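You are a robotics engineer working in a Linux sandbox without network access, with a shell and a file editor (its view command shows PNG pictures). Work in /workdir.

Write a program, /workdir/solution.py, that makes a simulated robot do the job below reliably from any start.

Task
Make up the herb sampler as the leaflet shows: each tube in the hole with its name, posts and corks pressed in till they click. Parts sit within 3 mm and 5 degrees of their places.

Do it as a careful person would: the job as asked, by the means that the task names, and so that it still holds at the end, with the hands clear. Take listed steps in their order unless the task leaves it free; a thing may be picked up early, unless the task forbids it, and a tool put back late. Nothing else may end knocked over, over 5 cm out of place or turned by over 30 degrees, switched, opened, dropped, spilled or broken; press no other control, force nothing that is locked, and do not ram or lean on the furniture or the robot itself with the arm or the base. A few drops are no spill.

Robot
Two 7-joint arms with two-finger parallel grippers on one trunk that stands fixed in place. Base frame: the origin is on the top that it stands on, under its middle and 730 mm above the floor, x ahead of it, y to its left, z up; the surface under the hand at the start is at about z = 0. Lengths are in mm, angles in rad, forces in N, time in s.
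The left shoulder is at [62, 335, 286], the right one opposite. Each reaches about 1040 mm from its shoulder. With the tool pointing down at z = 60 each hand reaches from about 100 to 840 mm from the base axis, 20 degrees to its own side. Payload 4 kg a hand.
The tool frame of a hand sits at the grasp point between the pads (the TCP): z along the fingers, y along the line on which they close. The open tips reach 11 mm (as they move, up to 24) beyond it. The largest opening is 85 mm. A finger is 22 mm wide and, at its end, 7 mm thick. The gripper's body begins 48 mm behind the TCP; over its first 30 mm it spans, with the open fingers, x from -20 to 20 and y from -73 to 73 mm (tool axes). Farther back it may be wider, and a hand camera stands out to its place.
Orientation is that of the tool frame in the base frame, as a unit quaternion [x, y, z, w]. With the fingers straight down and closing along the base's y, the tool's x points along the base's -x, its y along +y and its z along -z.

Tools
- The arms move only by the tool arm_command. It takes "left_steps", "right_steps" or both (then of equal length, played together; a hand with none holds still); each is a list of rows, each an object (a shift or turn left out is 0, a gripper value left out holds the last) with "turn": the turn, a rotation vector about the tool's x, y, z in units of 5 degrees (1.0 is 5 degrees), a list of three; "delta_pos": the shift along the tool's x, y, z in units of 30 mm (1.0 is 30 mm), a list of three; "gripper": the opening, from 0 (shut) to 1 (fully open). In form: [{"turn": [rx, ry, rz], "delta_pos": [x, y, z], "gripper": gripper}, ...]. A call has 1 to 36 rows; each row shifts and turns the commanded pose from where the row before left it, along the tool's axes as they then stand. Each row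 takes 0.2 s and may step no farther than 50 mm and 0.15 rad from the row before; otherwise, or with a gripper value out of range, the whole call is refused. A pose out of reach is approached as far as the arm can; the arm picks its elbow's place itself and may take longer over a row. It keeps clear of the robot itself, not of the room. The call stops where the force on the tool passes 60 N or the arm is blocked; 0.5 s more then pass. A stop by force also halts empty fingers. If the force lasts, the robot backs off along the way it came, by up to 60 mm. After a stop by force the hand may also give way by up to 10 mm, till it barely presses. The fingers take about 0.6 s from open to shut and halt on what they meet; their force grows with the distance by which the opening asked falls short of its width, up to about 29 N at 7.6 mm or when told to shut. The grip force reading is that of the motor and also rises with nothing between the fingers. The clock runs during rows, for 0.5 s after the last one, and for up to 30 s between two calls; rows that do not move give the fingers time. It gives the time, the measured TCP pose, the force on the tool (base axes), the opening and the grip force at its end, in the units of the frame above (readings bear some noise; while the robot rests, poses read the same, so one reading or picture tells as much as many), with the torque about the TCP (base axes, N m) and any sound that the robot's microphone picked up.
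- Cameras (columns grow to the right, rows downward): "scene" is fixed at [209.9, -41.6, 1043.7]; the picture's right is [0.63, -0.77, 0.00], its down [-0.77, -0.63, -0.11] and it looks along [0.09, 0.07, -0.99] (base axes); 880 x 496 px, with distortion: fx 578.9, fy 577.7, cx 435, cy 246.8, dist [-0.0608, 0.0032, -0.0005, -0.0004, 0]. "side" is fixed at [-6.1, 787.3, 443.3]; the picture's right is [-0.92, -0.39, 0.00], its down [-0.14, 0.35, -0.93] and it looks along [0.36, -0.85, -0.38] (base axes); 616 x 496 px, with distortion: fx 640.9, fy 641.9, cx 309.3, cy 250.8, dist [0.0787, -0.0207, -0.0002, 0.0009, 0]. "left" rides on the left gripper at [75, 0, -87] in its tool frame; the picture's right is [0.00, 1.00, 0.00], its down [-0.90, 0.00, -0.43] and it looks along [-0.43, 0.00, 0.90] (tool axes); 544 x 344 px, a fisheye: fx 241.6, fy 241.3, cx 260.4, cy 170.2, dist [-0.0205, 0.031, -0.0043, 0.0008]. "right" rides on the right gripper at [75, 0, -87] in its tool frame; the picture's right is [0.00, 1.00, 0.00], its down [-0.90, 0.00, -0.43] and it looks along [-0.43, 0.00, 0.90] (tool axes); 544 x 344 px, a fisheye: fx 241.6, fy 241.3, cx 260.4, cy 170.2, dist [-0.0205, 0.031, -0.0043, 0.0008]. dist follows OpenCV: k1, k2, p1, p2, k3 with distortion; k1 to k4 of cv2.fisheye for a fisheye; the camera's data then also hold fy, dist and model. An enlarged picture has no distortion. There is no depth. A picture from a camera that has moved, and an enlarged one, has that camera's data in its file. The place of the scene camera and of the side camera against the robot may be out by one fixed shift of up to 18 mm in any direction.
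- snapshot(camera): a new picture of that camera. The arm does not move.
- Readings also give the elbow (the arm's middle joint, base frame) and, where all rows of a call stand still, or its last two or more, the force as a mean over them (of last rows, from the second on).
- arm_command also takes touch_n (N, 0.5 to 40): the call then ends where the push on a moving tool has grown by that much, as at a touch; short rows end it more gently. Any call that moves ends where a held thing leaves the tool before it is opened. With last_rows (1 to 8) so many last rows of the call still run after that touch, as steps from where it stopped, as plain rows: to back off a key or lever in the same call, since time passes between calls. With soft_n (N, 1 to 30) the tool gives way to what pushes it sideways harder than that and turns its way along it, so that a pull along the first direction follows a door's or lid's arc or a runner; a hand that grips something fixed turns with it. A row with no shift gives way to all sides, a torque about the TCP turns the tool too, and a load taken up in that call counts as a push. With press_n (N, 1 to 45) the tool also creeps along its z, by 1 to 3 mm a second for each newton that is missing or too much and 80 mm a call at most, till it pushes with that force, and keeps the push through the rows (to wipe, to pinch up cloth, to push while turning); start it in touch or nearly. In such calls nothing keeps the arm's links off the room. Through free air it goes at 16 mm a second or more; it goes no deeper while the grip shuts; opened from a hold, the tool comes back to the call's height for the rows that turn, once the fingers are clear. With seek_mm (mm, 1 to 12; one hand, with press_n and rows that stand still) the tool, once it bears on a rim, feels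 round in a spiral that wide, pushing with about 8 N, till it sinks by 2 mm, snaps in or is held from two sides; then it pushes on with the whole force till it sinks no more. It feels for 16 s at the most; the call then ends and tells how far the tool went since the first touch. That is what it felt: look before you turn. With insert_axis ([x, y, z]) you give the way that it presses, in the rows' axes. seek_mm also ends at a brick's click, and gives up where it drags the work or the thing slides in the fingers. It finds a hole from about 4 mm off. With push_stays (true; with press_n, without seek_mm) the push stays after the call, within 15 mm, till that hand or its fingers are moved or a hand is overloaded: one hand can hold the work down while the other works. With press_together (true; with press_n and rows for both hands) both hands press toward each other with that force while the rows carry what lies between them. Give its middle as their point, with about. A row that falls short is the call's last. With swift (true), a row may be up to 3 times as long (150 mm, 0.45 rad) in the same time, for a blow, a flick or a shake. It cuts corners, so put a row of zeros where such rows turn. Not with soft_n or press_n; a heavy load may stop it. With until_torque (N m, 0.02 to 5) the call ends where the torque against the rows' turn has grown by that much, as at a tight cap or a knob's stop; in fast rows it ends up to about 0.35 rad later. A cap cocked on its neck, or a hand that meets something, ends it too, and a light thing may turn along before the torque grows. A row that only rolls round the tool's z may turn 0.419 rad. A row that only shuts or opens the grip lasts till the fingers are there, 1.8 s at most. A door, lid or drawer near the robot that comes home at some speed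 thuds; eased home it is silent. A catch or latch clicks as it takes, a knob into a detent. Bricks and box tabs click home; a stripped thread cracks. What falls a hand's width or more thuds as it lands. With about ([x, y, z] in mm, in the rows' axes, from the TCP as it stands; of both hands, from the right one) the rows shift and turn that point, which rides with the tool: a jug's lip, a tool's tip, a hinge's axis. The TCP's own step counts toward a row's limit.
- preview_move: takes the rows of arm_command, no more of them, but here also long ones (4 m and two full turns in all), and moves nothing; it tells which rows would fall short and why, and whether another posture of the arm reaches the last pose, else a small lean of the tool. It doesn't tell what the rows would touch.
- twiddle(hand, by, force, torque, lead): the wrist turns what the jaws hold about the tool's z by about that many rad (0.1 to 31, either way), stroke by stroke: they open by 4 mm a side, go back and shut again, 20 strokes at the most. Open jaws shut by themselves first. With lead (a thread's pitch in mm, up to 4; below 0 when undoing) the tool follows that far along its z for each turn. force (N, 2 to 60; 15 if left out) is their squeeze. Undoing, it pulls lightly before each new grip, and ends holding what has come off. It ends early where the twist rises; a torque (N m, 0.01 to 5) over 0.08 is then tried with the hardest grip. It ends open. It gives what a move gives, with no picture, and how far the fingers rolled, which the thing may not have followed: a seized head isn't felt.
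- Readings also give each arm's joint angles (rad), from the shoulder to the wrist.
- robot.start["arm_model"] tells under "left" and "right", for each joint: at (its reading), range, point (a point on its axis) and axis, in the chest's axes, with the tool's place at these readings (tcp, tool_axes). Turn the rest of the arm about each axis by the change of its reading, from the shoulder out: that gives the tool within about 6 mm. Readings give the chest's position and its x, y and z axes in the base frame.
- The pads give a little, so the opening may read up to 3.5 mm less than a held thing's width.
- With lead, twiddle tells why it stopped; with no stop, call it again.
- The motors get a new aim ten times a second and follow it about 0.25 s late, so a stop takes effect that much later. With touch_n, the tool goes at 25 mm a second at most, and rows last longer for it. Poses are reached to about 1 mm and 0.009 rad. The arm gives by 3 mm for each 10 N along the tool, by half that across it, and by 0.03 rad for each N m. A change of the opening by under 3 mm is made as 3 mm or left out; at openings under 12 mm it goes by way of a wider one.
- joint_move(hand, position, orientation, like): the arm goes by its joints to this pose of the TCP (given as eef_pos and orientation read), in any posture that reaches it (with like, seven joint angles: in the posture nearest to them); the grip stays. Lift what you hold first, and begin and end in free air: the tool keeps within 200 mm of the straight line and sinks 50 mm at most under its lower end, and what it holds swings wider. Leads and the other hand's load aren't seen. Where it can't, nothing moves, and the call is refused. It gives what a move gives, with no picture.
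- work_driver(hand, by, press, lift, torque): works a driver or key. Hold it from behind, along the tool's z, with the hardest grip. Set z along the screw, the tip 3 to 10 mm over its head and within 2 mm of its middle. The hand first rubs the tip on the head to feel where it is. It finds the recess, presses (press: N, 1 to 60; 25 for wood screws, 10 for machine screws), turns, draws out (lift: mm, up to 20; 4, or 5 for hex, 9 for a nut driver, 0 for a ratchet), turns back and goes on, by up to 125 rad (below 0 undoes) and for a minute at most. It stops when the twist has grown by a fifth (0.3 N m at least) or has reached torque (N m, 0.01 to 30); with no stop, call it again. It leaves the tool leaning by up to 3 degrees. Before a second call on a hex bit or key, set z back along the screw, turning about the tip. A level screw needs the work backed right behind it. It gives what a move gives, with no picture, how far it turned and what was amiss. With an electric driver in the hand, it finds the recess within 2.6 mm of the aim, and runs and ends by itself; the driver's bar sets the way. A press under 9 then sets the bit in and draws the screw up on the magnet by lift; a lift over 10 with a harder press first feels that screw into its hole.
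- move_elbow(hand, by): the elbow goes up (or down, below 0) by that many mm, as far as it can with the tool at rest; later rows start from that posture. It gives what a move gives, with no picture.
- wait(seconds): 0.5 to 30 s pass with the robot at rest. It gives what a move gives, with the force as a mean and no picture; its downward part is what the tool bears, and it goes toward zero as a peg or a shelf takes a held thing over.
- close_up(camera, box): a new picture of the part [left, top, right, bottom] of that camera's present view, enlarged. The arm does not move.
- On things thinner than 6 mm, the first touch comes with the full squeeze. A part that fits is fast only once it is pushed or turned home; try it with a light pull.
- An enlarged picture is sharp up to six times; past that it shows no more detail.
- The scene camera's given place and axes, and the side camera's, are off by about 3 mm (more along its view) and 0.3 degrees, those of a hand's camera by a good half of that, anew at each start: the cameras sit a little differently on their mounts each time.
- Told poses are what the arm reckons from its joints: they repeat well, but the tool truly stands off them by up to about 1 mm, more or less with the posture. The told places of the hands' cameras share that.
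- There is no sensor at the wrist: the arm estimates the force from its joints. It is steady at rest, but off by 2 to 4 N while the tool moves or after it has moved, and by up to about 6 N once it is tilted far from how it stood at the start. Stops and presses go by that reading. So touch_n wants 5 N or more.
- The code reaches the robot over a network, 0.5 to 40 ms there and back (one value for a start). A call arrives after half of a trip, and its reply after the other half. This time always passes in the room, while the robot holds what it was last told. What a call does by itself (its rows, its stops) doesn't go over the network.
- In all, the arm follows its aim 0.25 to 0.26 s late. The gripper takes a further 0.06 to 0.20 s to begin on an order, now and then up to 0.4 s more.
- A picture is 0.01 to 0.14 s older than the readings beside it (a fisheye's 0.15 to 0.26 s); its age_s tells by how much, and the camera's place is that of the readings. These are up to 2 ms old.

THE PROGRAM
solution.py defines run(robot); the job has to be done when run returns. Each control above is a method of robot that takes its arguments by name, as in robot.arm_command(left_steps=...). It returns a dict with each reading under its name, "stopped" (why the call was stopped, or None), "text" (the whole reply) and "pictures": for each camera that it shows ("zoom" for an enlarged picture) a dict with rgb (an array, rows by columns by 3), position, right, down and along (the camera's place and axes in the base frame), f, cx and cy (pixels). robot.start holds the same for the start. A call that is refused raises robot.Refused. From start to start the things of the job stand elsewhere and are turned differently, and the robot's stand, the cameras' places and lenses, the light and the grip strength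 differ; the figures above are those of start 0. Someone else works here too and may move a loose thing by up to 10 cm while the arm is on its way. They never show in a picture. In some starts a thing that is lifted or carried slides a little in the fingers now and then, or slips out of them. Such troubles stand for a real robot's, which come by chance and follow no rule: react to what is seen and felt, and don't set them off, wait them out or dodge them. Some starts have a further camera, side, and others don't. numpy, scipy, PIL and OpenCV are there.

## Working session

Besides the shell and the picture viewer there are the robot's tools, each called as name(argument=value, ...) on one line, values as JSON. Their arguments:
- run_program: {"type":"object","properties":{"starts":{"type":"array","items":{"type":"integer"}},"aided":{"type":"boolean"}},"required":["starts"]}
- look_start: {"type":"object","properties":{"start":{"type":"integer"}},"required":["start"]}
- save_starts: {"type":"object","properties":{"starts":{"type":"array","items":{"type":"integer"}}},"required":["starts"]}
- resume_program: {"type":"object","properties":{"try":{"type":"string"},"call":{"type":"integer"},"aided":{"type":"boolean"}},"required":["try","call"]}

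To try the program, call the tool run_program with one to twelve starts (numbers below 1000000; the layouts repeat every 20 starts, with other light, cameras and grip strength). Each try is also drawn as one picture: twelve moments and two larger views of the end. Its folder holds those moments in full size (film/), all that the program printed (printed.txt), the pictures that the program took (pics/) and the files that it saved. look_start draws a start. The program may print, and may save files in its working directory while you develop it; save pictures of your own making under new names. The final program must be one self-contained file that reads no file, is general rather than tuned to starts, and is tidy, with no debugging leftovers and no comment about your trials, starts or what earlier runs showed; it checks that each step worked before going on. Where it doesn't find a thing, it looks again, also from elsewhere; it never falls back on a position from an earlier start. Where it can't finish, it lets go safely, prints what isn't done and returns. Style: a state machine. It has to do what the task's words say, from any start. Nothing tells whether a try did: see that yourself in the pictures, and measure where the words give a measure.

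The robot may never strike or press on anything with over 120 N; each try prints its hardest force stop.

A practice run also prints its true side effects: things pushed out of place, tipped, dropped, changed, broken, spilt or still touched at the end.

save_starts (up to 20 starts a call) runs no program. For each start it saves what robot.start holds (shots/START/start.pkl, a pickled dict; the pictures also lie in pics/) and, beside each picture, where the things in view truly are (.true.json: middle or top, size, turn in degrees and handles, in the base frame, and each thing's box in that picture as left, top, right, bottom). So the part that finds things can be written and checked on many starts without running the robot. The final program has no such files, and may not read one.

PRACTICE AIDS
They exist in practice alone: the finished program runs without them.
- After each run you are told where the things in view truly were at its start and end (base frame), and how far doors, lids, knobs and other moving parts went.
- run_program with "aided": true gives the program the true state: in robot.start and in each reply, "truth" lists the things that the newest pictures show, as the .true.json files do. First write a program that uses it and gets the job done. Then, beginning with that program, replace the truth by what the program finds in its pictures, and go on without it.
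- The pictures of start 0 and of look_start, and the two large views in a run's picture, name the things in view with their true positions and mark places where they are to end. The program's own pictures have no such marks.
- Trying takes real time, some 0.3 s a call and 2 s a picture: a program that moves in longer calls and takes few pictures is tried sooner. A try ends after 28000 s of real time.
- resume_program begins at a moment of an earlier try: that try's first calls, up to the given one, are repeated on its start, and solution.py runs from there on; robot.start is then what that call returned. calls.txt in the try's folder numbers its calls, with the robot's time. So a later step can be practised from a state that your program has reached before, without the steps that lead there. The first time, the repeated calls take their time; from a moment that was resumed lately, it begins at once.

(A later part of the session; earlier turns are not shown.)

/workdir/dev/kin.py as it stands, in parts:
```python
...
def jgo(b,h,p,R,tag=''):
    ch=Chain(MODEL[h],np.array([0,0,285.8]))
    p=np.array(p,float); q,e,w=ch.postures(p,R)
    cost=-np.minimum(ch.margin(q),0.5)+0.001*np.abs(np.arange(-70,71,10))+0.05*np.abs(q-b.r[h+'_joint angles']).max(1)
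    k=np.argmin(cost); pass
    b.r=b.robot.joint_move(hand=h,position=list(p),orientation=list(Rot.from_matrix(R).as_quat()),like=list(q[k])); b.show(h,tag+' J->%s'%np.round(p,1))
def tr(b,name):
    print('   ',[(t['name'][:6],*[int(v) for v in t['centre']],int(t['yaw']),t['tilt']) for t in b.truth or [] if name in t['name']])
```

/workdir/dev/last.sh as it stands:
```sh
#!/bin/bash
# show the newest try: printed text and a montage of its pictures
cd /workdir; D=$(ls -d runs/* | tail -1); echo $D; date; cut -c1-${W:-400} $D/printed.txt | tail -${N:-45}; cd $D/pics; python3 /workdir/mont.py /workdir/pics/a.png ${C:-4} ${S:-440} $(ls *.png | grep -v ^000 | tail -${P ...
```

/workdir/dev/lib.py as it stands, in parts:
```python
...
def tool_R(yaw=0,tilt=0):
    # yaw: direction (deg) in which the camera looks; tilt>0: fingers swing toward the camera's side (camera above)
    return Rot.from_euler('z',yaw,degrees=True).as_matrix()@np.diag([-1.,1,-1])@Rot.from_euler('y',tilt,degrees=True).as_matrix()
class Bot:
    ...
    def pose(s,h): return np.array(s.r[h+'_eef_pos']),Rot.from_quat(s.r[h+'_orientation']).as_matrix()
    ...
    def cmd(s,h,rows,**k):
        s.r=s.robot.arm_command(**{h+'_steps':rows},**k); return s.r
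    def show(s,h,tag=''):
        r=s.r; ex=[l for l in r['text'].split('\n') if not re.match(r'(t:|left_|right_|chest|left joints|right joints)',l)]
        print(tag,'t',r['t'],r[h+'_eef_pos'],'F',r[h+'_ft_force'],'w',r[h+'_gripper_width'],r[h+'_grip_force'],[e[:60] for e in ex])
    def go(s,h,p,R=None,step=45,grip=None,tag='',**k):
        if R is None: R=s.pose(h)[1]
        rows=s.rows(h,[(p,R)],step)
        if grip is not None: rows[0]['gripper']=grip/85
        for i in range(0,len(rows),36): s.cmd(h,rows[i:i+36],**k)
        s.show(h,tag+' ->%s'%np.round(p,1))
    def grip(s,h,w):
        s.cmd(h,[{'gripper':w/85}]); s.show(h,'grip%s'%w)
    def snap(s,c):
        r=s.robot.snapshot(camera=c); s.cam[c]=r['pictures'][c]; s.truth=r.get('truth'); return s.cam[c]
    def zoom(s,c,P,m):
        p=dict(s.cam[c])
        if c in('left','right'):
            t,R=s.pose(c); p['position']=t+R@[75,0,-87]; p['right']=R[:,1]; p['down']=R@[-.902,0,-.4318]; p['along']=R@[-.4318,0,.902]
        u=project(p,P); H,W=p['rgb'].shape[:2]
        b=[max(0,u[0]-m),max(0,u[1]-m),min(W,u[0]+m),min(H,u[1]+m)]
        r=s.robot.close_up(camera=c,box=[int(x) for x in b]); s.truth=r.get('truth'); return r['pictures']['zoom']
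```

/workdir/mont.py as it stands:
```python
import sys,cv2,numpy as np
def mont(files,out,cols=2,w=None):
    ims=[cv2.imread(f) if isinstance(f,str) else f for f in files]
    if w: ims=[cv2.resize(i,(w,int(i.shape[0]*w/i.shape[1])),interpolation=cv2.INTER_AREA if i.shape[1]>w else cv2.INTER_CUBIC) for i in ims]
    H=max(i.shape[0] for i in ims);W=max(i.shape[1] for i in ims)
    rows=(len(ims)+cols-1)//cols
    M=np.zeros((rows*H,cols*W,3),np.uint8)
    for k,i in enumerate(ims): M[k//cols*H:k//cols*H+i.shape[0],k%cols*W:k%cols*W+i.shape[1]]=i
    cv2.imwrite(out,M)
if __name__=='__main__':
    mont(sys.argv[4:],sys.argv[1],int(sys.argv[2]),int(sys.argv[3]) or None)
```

```bash
N=100 P=30 C=6 S=330 /workdir/dev/last.sh | head -32
```

```text
runs/011_start1
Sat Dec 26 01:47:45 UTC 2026
 ->[380  60 200] t 135.2 [380.4, 59.8, 199.6] F [0.5, 2.2, 0.8] w 34.6 0.0 []
grip60 t 136.3 [380.3, 59.8, 199.5] F [0.4, 2.2, 0.8] w 60.5 0.1 []
 J->[390. -10. 150.] t 141.2 [389.7, -10.1, 150.5] F [0.0, 2.2, 0.5] w 60.5 0.0 []
 ->[390 -10  60] t 142.2 [390.5, -9.7, 59.1] F [-0.7, 0.4, 0.9] w 60.5 0.1 []
 ->[390.  -10.   34.5] t 143.8 [389.5, -10.0, 34.8] F [-0.2, 0.7, 2.9] w 60.5 0.2 []
grip0 t 145.4 [389.8, -9.5, 35.0] F [0.7, 1.2, 2.5] w 41.9 28.4 []
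 ->[390 -10 130] t 146.5 [390.0, -10.1, 130.4] F [-0.8, 1.5, -1.0] w 41.9 28.7 []
 ->[272  -8 125] t 147.6 [272.3, -7.9, 125.7] F [-1.3, 2.2, 1.4] w 41.9 28.8 []
    [('rack r', 272, -8, 107, -90, 0)]
 ->[272  -8 100] t 149.9 [272.4, -8.4, 105.2] F [-0.5, 1.9, 2.3] w 41.9 28.7 ['stopped in row 9 (left hand): the force on the tool changed ']
press8 t 152.0 [272.5, -8.4, 105.2] F [-1.5, 3.6, 9.3] w 41.9 28.6 []
press15 t 154.1 [272.5, -8.5, 105.1] F [-2.1, 4.8, 13.6] w 41.9 28.9 []
press22 t 156.2 [272.5, -8.6, 105.0] F [-2.4, 5.6, 21.7] w 41.9 28.7 []
grip60 t 158.1 [272.5, -8.5, 105.1] F [-1.1, 1.4, 1.1] w 60.2 0.0 []
 ->[272  -8 200] t 159.4 [271.7, -8.3, 191.4] F [-0.7, 1.8, 1.7] w 60.2 0.0 []
    [('rack r', 272, -9, 86, -90, 0)]
    [('rack b', 272, -8, 21, -90, 0)]
grip42 t 160.3 [271.9, -8.4, 190.9] F [-0.5, 1.6, 1.3] w 41.9 0.1 []
 J->[330. 190. 200.] t 162.6 [330.2, 190.6, 199.8] F [0.1, 1.0, 2.7] w 41.9 0.1 []
 ->[330 190 150] t 163.5 [330.1, 188.7, 150.0] F [-1.2, -0.5, 3.0] w 41.9 0.1 []
 ->[330 190 122] t 165.1 [329.9, 190.1, 122.1] F [-1.7, 2.1, 4.5] w 41.9 0.1 []
grip0 t 166.2 [329.8, 190.2, 122.1] F [-1.8, 2.1, 4.8] w 25.0 29.1 []
 ->[330 190 230] t 167.3 [329.5, 190.2, 230.5] F [-2.4, 0.9, 2.3] w 25.0 28.7 []
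    [('mint t', 330, 190, 176, -120, 0), ('camomi', 260, 310, 68, -105, 0), ('hibisc', 330, 250, 68, -90, 0), ('lavend', 260, 250, 68, -75, 0), ('marigo', 260, 190, 68, -60, 0)]
 ->[272  76 215] t 169.2 [273.0, 76.4, 215.0] F [-0.9, 2.4, 0.7] w 25.0 29.0 []
 ->[272  76 120] t 173.6 [271.8, 76.4, 132.3] F [-1.0, 1.3, 1.7] w 25.0 28.9 ['stopped in row 19 (left hand): the force on the tool changed']
grip42 t 175.5 [271.1, 75.7, 132.2] F [-0.8, 1.5, 0.6] w 41.9 0.1 []
 ->[272  76 200] t 176.4 [271.8, 75.9, 200.1] F [1.4, 1.3, 2.2] w 41.9 0.1 []
    [('mint t', 272, 76, 78, -120, 0), ('camomi', 260, 310, 68, -105, 0), ('hibisc', 330, 250, 68, -90, 0), ('lavend', 260, 250, 68, -75, 0), ('marigo', 260, 190, 68, -60, 0)]
 J->[260. 190. 200.] t 180.6 [260.4, 189.9, 200.5] F [-1.9, 0.9, 0.8] w 41.9 0.0 []
```

```bash
N=100 P=30 C=6 S=330 /workdir/dev/last.sh | sed -n 33,40p | cut -c1-200
```

```text
 ->[260 190 150] t 181.6 [258.9, 189.3, 149.7] F [-0.8, 1.3, 2.6] w 41.9 0.1 []
 ->[260 190 122] t 183.2 [260.8, 190.8, 122.1] F [-1.7, 1.2, 1.9] w 41.9 0.0 []
grip0 t 184.8 [260.8, 190.8, 122.3] F [-1.8, 1.2, 2.0] w 25.0 29.1 []
 ->[260 190 230] t 186.5 [259.6, 190.3, 230.5] F [0.2, 2.3, 1.4] w 25.0 28.6 []
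    [('mint t', 272, 76, 78, -120, 0), ('camomi', 260, 310, 68, -105, 0), ('hibisc', 330, 250, 68, -90, 0), ('lavend', 260, 250, 68, -75, 0), ('marigo', 259, 190, 176, -60, 0)]
 ->[272 -92 215] t 188.9 [272.0, -92.0, 213.7] F [-1.8, 1.5, 1.6] w 25.0 28.7 []
 ->[272 -92 120] t 190.3 [272.6, -91.5, 204.4] F [-1.9, 0.2, 2.4] w 25.0 29.1 ['stopped in row 5 (left hand): the force on the tool changed ']
grip42 t 191.2 [272.6, -91.4, 204.3] F [-1.9, -0.1, 1.9] w 41.9 0.1 []
```

View /workdir/pics/a.png

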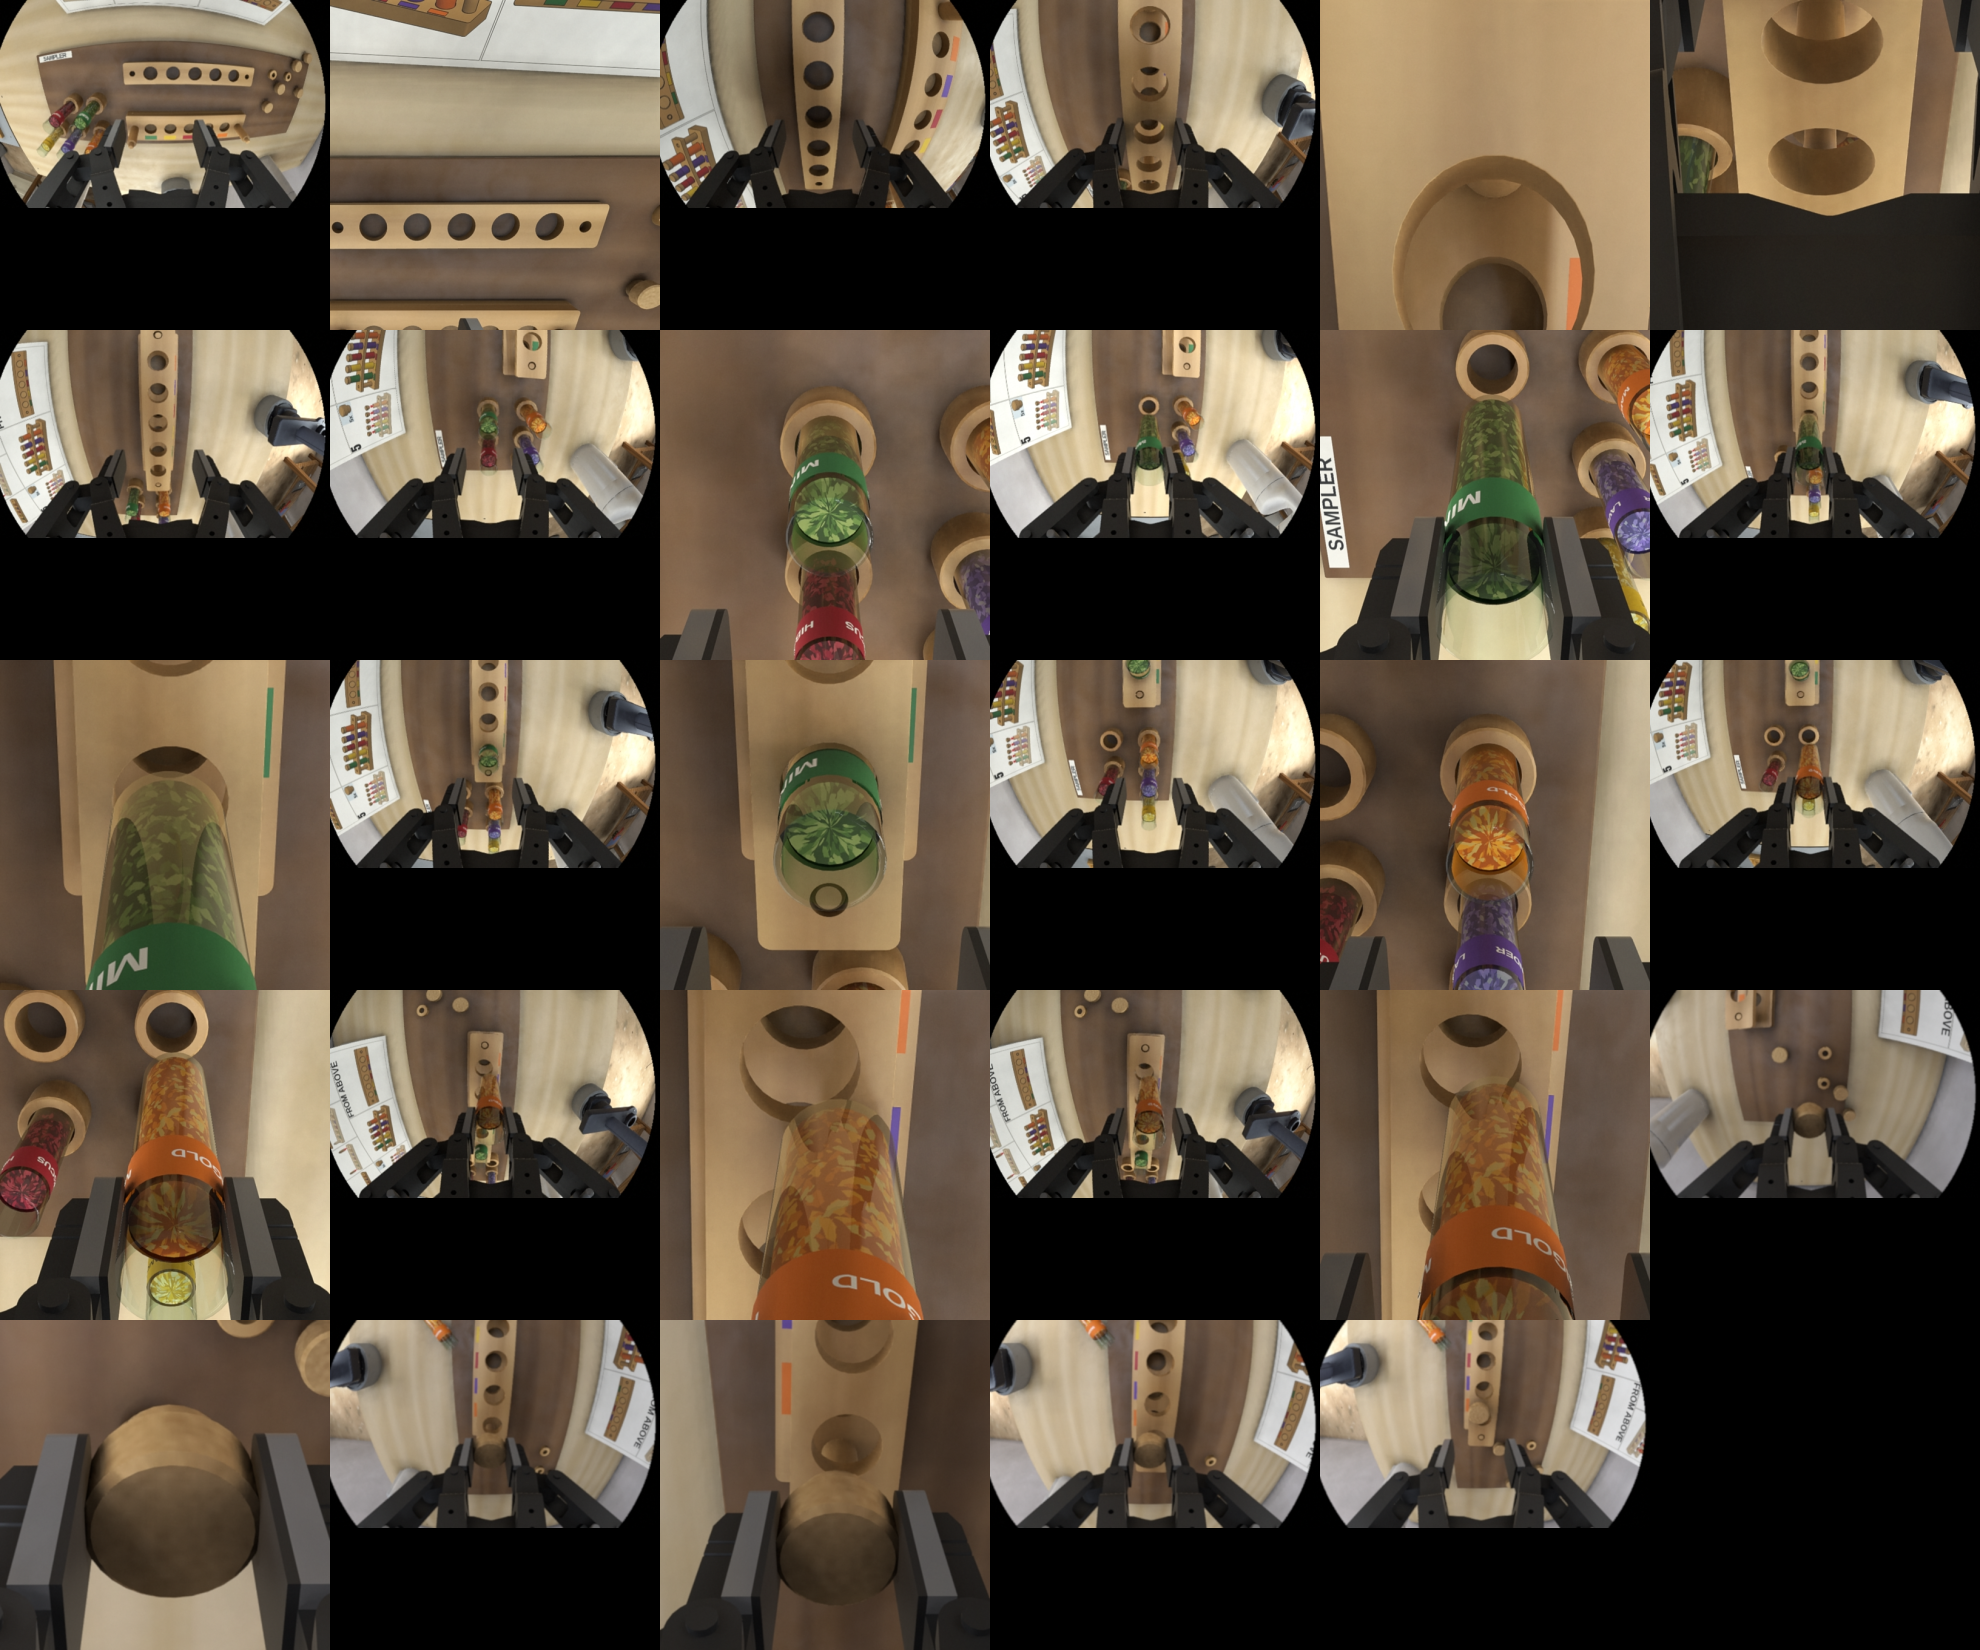

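```bash
cd /workdir/dev; grep -n "186.5" ../runs/011_start1/calls.txt; cat > e2.py <<'E'
def run(robot):
    b=Bot(robot); h='left'; R=tool_R(90)
    def tube(P,y,off=0):
        if P:
            b.go(h,P+[200],R); b.go(h,P+[150],R); b.go(h,P+[122],R,step=10,touch_n=8); b.grip(h,0)
        b.go(h,list(b.pose(h)[0][:2])+[265],R); b.go(h,[272+off,y,265],R); b.go(h,[272+off,y,215],R)
        b.go(h,[272+off,y,120],R,step=5,touch_n=6)
        if b.pose(h)[0][2]>140:
            b.cmd(h,[{}]*8,press_n=8,seek_mm=4); print(b.r['stopped']); b.show(h,'seek')
        b.grip(h,42); b.go(h,[272,y,200],R); b.snap(h); tr(b,'tube'); tr(b,'base')
    tube(None,-92)
    tube([330,250],-8,2.5)
    jgo(b,h,[400,350,300],tool_R(90))
    h='right'; R=tool_R(-90)
    b.grip(h,44)
    for P,y,off in (([370,-237],-92,0),([320,-210],-8,2.0)):
        jgo(b,h,P+[150],R); b.go(h,P+[70],R); b.go(h,P+[46],R,step=10,touch_n=8); b.grip(h,0)
        b.go(h,P+[200],R)
        b.go(h,[272+off,y,190],R); b.snap(h); b.zoom(h,[272,y,145],70)
        b.go(h,[272+off,y,150],R,step=3,touch_n=5); b.snap(h); tr(b,'cork')
        for f in (5,8,12,16,20):
            b.cmd(h,[{}]*8,press_n=f); b.show(h,'press%d'%f)
            if 'heard' in b.r['text']: break
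        b.grip(h,44); b.go(h,[272,y,220],R); b.snap(h); b.zoom(h,[272,y,145],70); tr(b,'cork'); tr(b,'base')
E
cat lib.py model.py kin.py e2.py > ../solution.py
```

```text
131:131 186.5 s arm_command
132:132 186.5 s snapshot
133:133 186.5 s close_up
```

resume_program(try="011_start1", call=131, aided=true)

```text
start 1: the program ran to its end; ended at 296 s after 60 calls; force stops 0; side effects: none; picture: runs/012_start1/film.png
truly, at the start (base frame, mm): rack rail middle [390.0, -10.0, 16.0], turned -90.0 degrees; mint tube middle [330.0, 190.0, 68.0], turned -120.0 degrees; camomile tube middle [260.0, 310.0, 68.0], turned -105.0 degrees; hibiscus tube middle [330.0, 250.0, 68.0], turned -90.0 degrees; lavender tube middle [260.0, 250.0, 68.0], turned -75.0 degrees; marigold tube middle [260.0, 190.0, 68.0], turned -60.0 degrees; rack post middle [438.0, -151.0, 19.0], turned 106.0 degrees; rack post middle [315.0, -296.0, 19.0], turned 116.0 degrees; cork stopper middle [370.0, -237.0, 23.0], turned 92.0 degrees; cork stopper middle [362.0, -328.0, 23.0], turned -114.0 degrees; cork stopper middle [433.0, -286.0, 23.0], turned 21.0 degrees; cork stopper middle [320.0, -210.0, 23.0], turned -90.0 degrees; cork stopper middle [461.0, -345.0, 13.0], turned 89.0 degrees; rack base middle [270.0, -10.0, 21.0], turned -90.0 degrees; sampler board middle [330.0, -10.0, 19.0], turned -90.0 degrees; herb sampler leaflet middle [615.0, 34.0, 133.0], turned -92.0 degrees
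truly, at the end (base frame, mm): rack rail middle [393.0, -13.0, 16.0], turned -90.0 degrees; mint tube middle [269.0, 76.0, 78.0], turned -103.0 degrees; camomile tube middle [260.0, 310.0, 68.0], turned -105.0 degrees; hibiscus tube middle [268.0, -8.0, 78.0], turned -90.0 degrees; lavender tube middle [260.0, 250.0, 68.0], turned -75.0 degrees; marigold tube middle [269.0, -91.0, 78.0], turned -60.0 degrees; rack post middle [268.0, 110.0, 56.0], turned 10.0 degrees; rack post middle [268.0, -126.0, 56.0], turned 48.0 degrees; cork stopper middle [265.0, -92.0, 142.0], turned 101.0 degrees; cork stopper middle [362.0, -328.0, 23.0], turned -114.0 degrees; cork stopper middle [433.0, -286.0, 23.0], turned 21.0 degrees; cork stopper middle [276.0, -6.0, 148.0], turned -90.0 degrees; cork stopper middle [461.0, -345.0, 13.0], turned 89.0 degrees; rack base middle [268.0, -8.0, 21.0], turned -90.0 degrees; sampler board middle [330.0, -10.0, 19.0], turned -90.0 degrees; herb sampler leaflet middle [615.0, 34.0, 133.0], turned -92.0 degrees
pped in row 8 (right hand): the force on the tool changed']
    [('cork s', 272, -92, 148, 101, 0), ('cork s', 362, -328, 23, -114, 0), ('cork s', 433, -286, 23, 21, 0), ('cork s', 320, -210, 23, -90, 0), ('cork s', 461, -345, 13, 89, 0)]
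press5 t 260.0 [272.4, -92.5, 169.9] F [1.2, -0.1, 5.2] w 27.2 29.0 []
press8 t 262.1 [272.3, -92.5, 169.9] F [1.2, -0.4, 7.8] w 27.2 28.5 []
press12 t 264.2 [272.8, -91.9, 169.9] F [1.2, -1.1, 9.4] w 27.2 29.4 []
press16 t 266.3 [273.6, -90.5, 169.4] F [1.6, -1.4, 17.1] w 27.2 28.2 []
press20 t 268.4 [273.5, -90.3, 169.0] F [1.2, 0.1, 20.3] w 27.5 29.5 []
grip44 t 270.1 [273.5, -90.3, 169.5] F [0.7, 0.2, 0.6] w 44.5 0.0 []
 ->[272 -92 220] t 271.1 [270.5, -94.1, 211.3] F [-0.4, 0.0, -1.3] w 44.5 0.0 []
    [('cork s', 265, -92, 142, 101, 36), ('cork s', 362, -328, 23, -114, 0), ('cork s', 433, -286, 23, 21, 0), ('cork s', 320, -210, 23, -90, 0), ('cork s', 461, -345, 13, 89, 0)]
    [('rack b', 268, -8, 21, -90, 0)]
 J->[ 320. -210.  150.] t 273.1 [319.6, -210.2, 149.6] F [2.1, 0.4, 0.3] w 44.5 0.0 []
 ->[ 320 -210   70] t 274.0 [320.6, -210.1, 70.1] F [0.3, -0.1, 0.3] w 44.5 0.1 []
 ->[ 320 -210   46] t 275.5 [320.3, -209.6, 46.1] F [0.2, 0.3, 0.3] w 44.5 0.0 []
grip0 t 276.6 [320.3, -209.6, 46.2] F [0.3, 0.3, 0.3] w 28.2 29.0 []
 ->[ 320 -210  200] t 277.9 [319.4, -210.6, 200.1] F [0.6, -0.3, 0.1] w 28.2 28.7 []
 ->[274.  -8. 190.] t 280.1 [275.1, -8.4, 191.1] F [-0.1, -0.8, 0.7] w 28.2 28.7 []
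 ->[274.  -8. 150.] t 282.6 [274.8, -7.9, 171.2] F [0.4, -0.4, 2.1] w 28.2 28.6 ['stopped in row 9 (right hand): the force on the tool changed']
    [('cork s', 265, -92, 142, 101, 36), ('cork s', 362, -328, 23, -114, 0), ('cork s', 433, -286, 23, 21, 0), ('cork s', 275, -8, 148, -90, 1), ('cork s', 461, -345, 13, 89, 0)]
press5 t 284.7 [274.7, -7.8, 171.1] F [1.1, 0.3, 5.0] w 28.2 28.8 []
press8 t 286.8 [274.7, -7.5, 170.9] F [1.9, -0.6, 7.0] w 28.2 28.5 []
press12 t 288.9 [275.2, -7.2, 170.8] F [0.9, -0.1, 11.9] w 28.2 28.8 []
press16 t 291.0 [275.7, -6.9, 170.7] F [1.1, -0.2, 15.1] w 28.2 29.1 []
press20 t 293.1 [275.8, -6.0, 169.1] F [1.1, 0.3, 18.8] w 28.2 28.5 []
grip44 t 295.2 [274.9, -5.2, 169.6] F [0.1, -0.7, -0.1] w 44.5 0.0 []
 ->[272  -8 220] t 296.1 [271.0, -9.6, 211.1] F [1.1, -0.8, 0.1] w 44.5 0.0 []
    [('cork s', 265, -92, 142, 101, 36), ('cork s', 362, -328, 23, -114, 0), ('cork s', 433, -286, 23, 21, 0), ('cork s', 276, -6, 148, -90, 0), ('cork s', 461, -345, 13, 89, 0)]
    [('rack b', 268, -8, 21, -90, 0)]
```

```bash
W=190 N=100 P=12 C=4 S=480 /workdir/dev/last.sh | grep -v "^ ->.*\[\]$" | head -30
```

```text
runs/012_start1
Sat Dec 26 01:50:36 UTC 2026
 ->[272 -92 120] t 201.1 [272.1, -92.0, 144.3] F [-0.1, 1.9, 0.8] w 25.0 28.4 ['stopped in row 17 (left hand): the force on the tool changed']
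stopped in row 8 (left hand): it sank and bears again, or is held from two sides; the commanded pose is now the measured one
seek t 210.4 [269.9, -88.6, 132.5] F [0.1, 2.0, 4.1] w 25.0 29.1 ['the left tool went since the first touch: [-2.4, 3.5, -11.8]', 'stopped in row 8 (left hand): it sank and bears again, or i
grip42 t 211.3 [270.0, -88.5, 132.3] F [0.2, 2.0, 3.0] w 41.9 0.0 []
    [('mint t', 269, 76, 78, -103, 0), ('camomi', 260, 310, 68, -105, 0), ('hibisc', 330, 250, 68, -90, 0), ('lavend', 260, 250, 68, -75, 0), ('marigo', 269, -92, 78, -60, 0)]
    [('rack b', 268, -8, 21, -90, 0)]
grip0 t 218.7 [330.8, 249.6, 122.5] F [0.2, 1.6, 2.3] w 25.0 28.9 []
 ->[274.5  -8.  120. ] t 227.7 [274.0, -7.2, 144.6] F [-0.3, 1.8, 4.0] w 25.0 29.0 ['stopped in row 16 (left hand): the force on the tool changed']
stopped in row 8 (left hand): it sank and bears again, or is held from two sides; the commanded pose is now the measured one
seek t 240.4 [268.3, -10.5, 132.3] F [-1.0, 1.2, 1.9] w 25.0 28.4 ['the left tool went since the first touch: [-5.3, -3.9, -12.1', 'stopped in row 8 (left hand): it sank and bears again, or 
grip42 t 241.3 [268.3, -10.5, 132.2] F [-0.9, 0.8, 1.0] w 41.9 0.0 []
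    [('mint t', 269, 76, 78, -103, 0), ('camomi', 260, 310, 68, -105, 0), ('hibisc', 268, -9, 78, -91, 0), ('lavend', 260, 250, 68, -75, 0), ('marigo', 269, -92, 78, -60, 0)]
    [('rack b', 268, -8, 21, -90, 0)]
 J->[400. 350. 300.] t 245.7 [400.4, 349.8, 300.0] F [-1.2, 0.2, 2.1] w 41.9 0.1 []
grip44 t 246.6 [400.6, -398.9, 300.5] F [1.3, 0.4, 0.8] w 44.5 0.0 []
 J->[ 370. -237.  150.] t 248.8 [369.8, -236.9, 149.6] F [0.9, 0.1, 0.0] w 44.5 0.0 []
grip0 t 252.9 [370.4, -237.2, 45.7] F [0.6, -0.6, -0.1] w 28.2 28.5 []
 ->[272 -92 150] t 257.9 [272.2, -92.8, 170.0] F [0.6, -0.2, 0.1] w 27.2 28.7 ['stopped in row 8 (right hand): the force on the tool changed']
    [('cork s', 272, -92, 148, 101, 0), ('cork s', 362, -328, 23, -114, 0), ('cork s', 433, -286, 23, 21, 0), ('cork s', 320, -210, 23, -90, 0), ('cork s', 461, -345, 13, 89, 0)]
press5 t 260.0 [272.4, -92.5, 169.9] F [1.2, -0.1, 5.2] w 27.2 29.0 []
press8 t 262.1 [272.3, -92.5, 169.9] F [1.2, -0.4, 7.8] w 27.2 28.5 []
press12 t 264.2 [272.8, -91.9, 169.9] F [1.2, -1.1, 9.4] w 27.2 29.4 []
press16 t 266.3 [273.6, -90.5, 169.4] F [1.6, -1.4, 17.1] w 27.2 28.2 []
press20 t 268.4 [273.5, -90.3, 169.0] F [1.2, 0.1, 20.3] w 27.5 29.5 []
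grip44 t 270.1 [273.5, -90.3, 169.5] F [0.7, 0.2, 0.6] w 44.5 0.0 []
    [('cork s', 265, -92, 142, 101, 36), ('cork s', 362, -328, 23, -114, 0), ('cork s', 433, -286, 23, 21, 0), ('cork s', 320, -210, 23, -90, 0), ('cork s', 461, -345, 13, 89, 0)]
    [('rack b', 268, -8, 21, -90, 0)]
 J->[ 320. -210.  150.] t 273.1 [319.6, -210.2, 149.6] F [2.1, 0.4, 0.3] w 44.5 0.0 []
```

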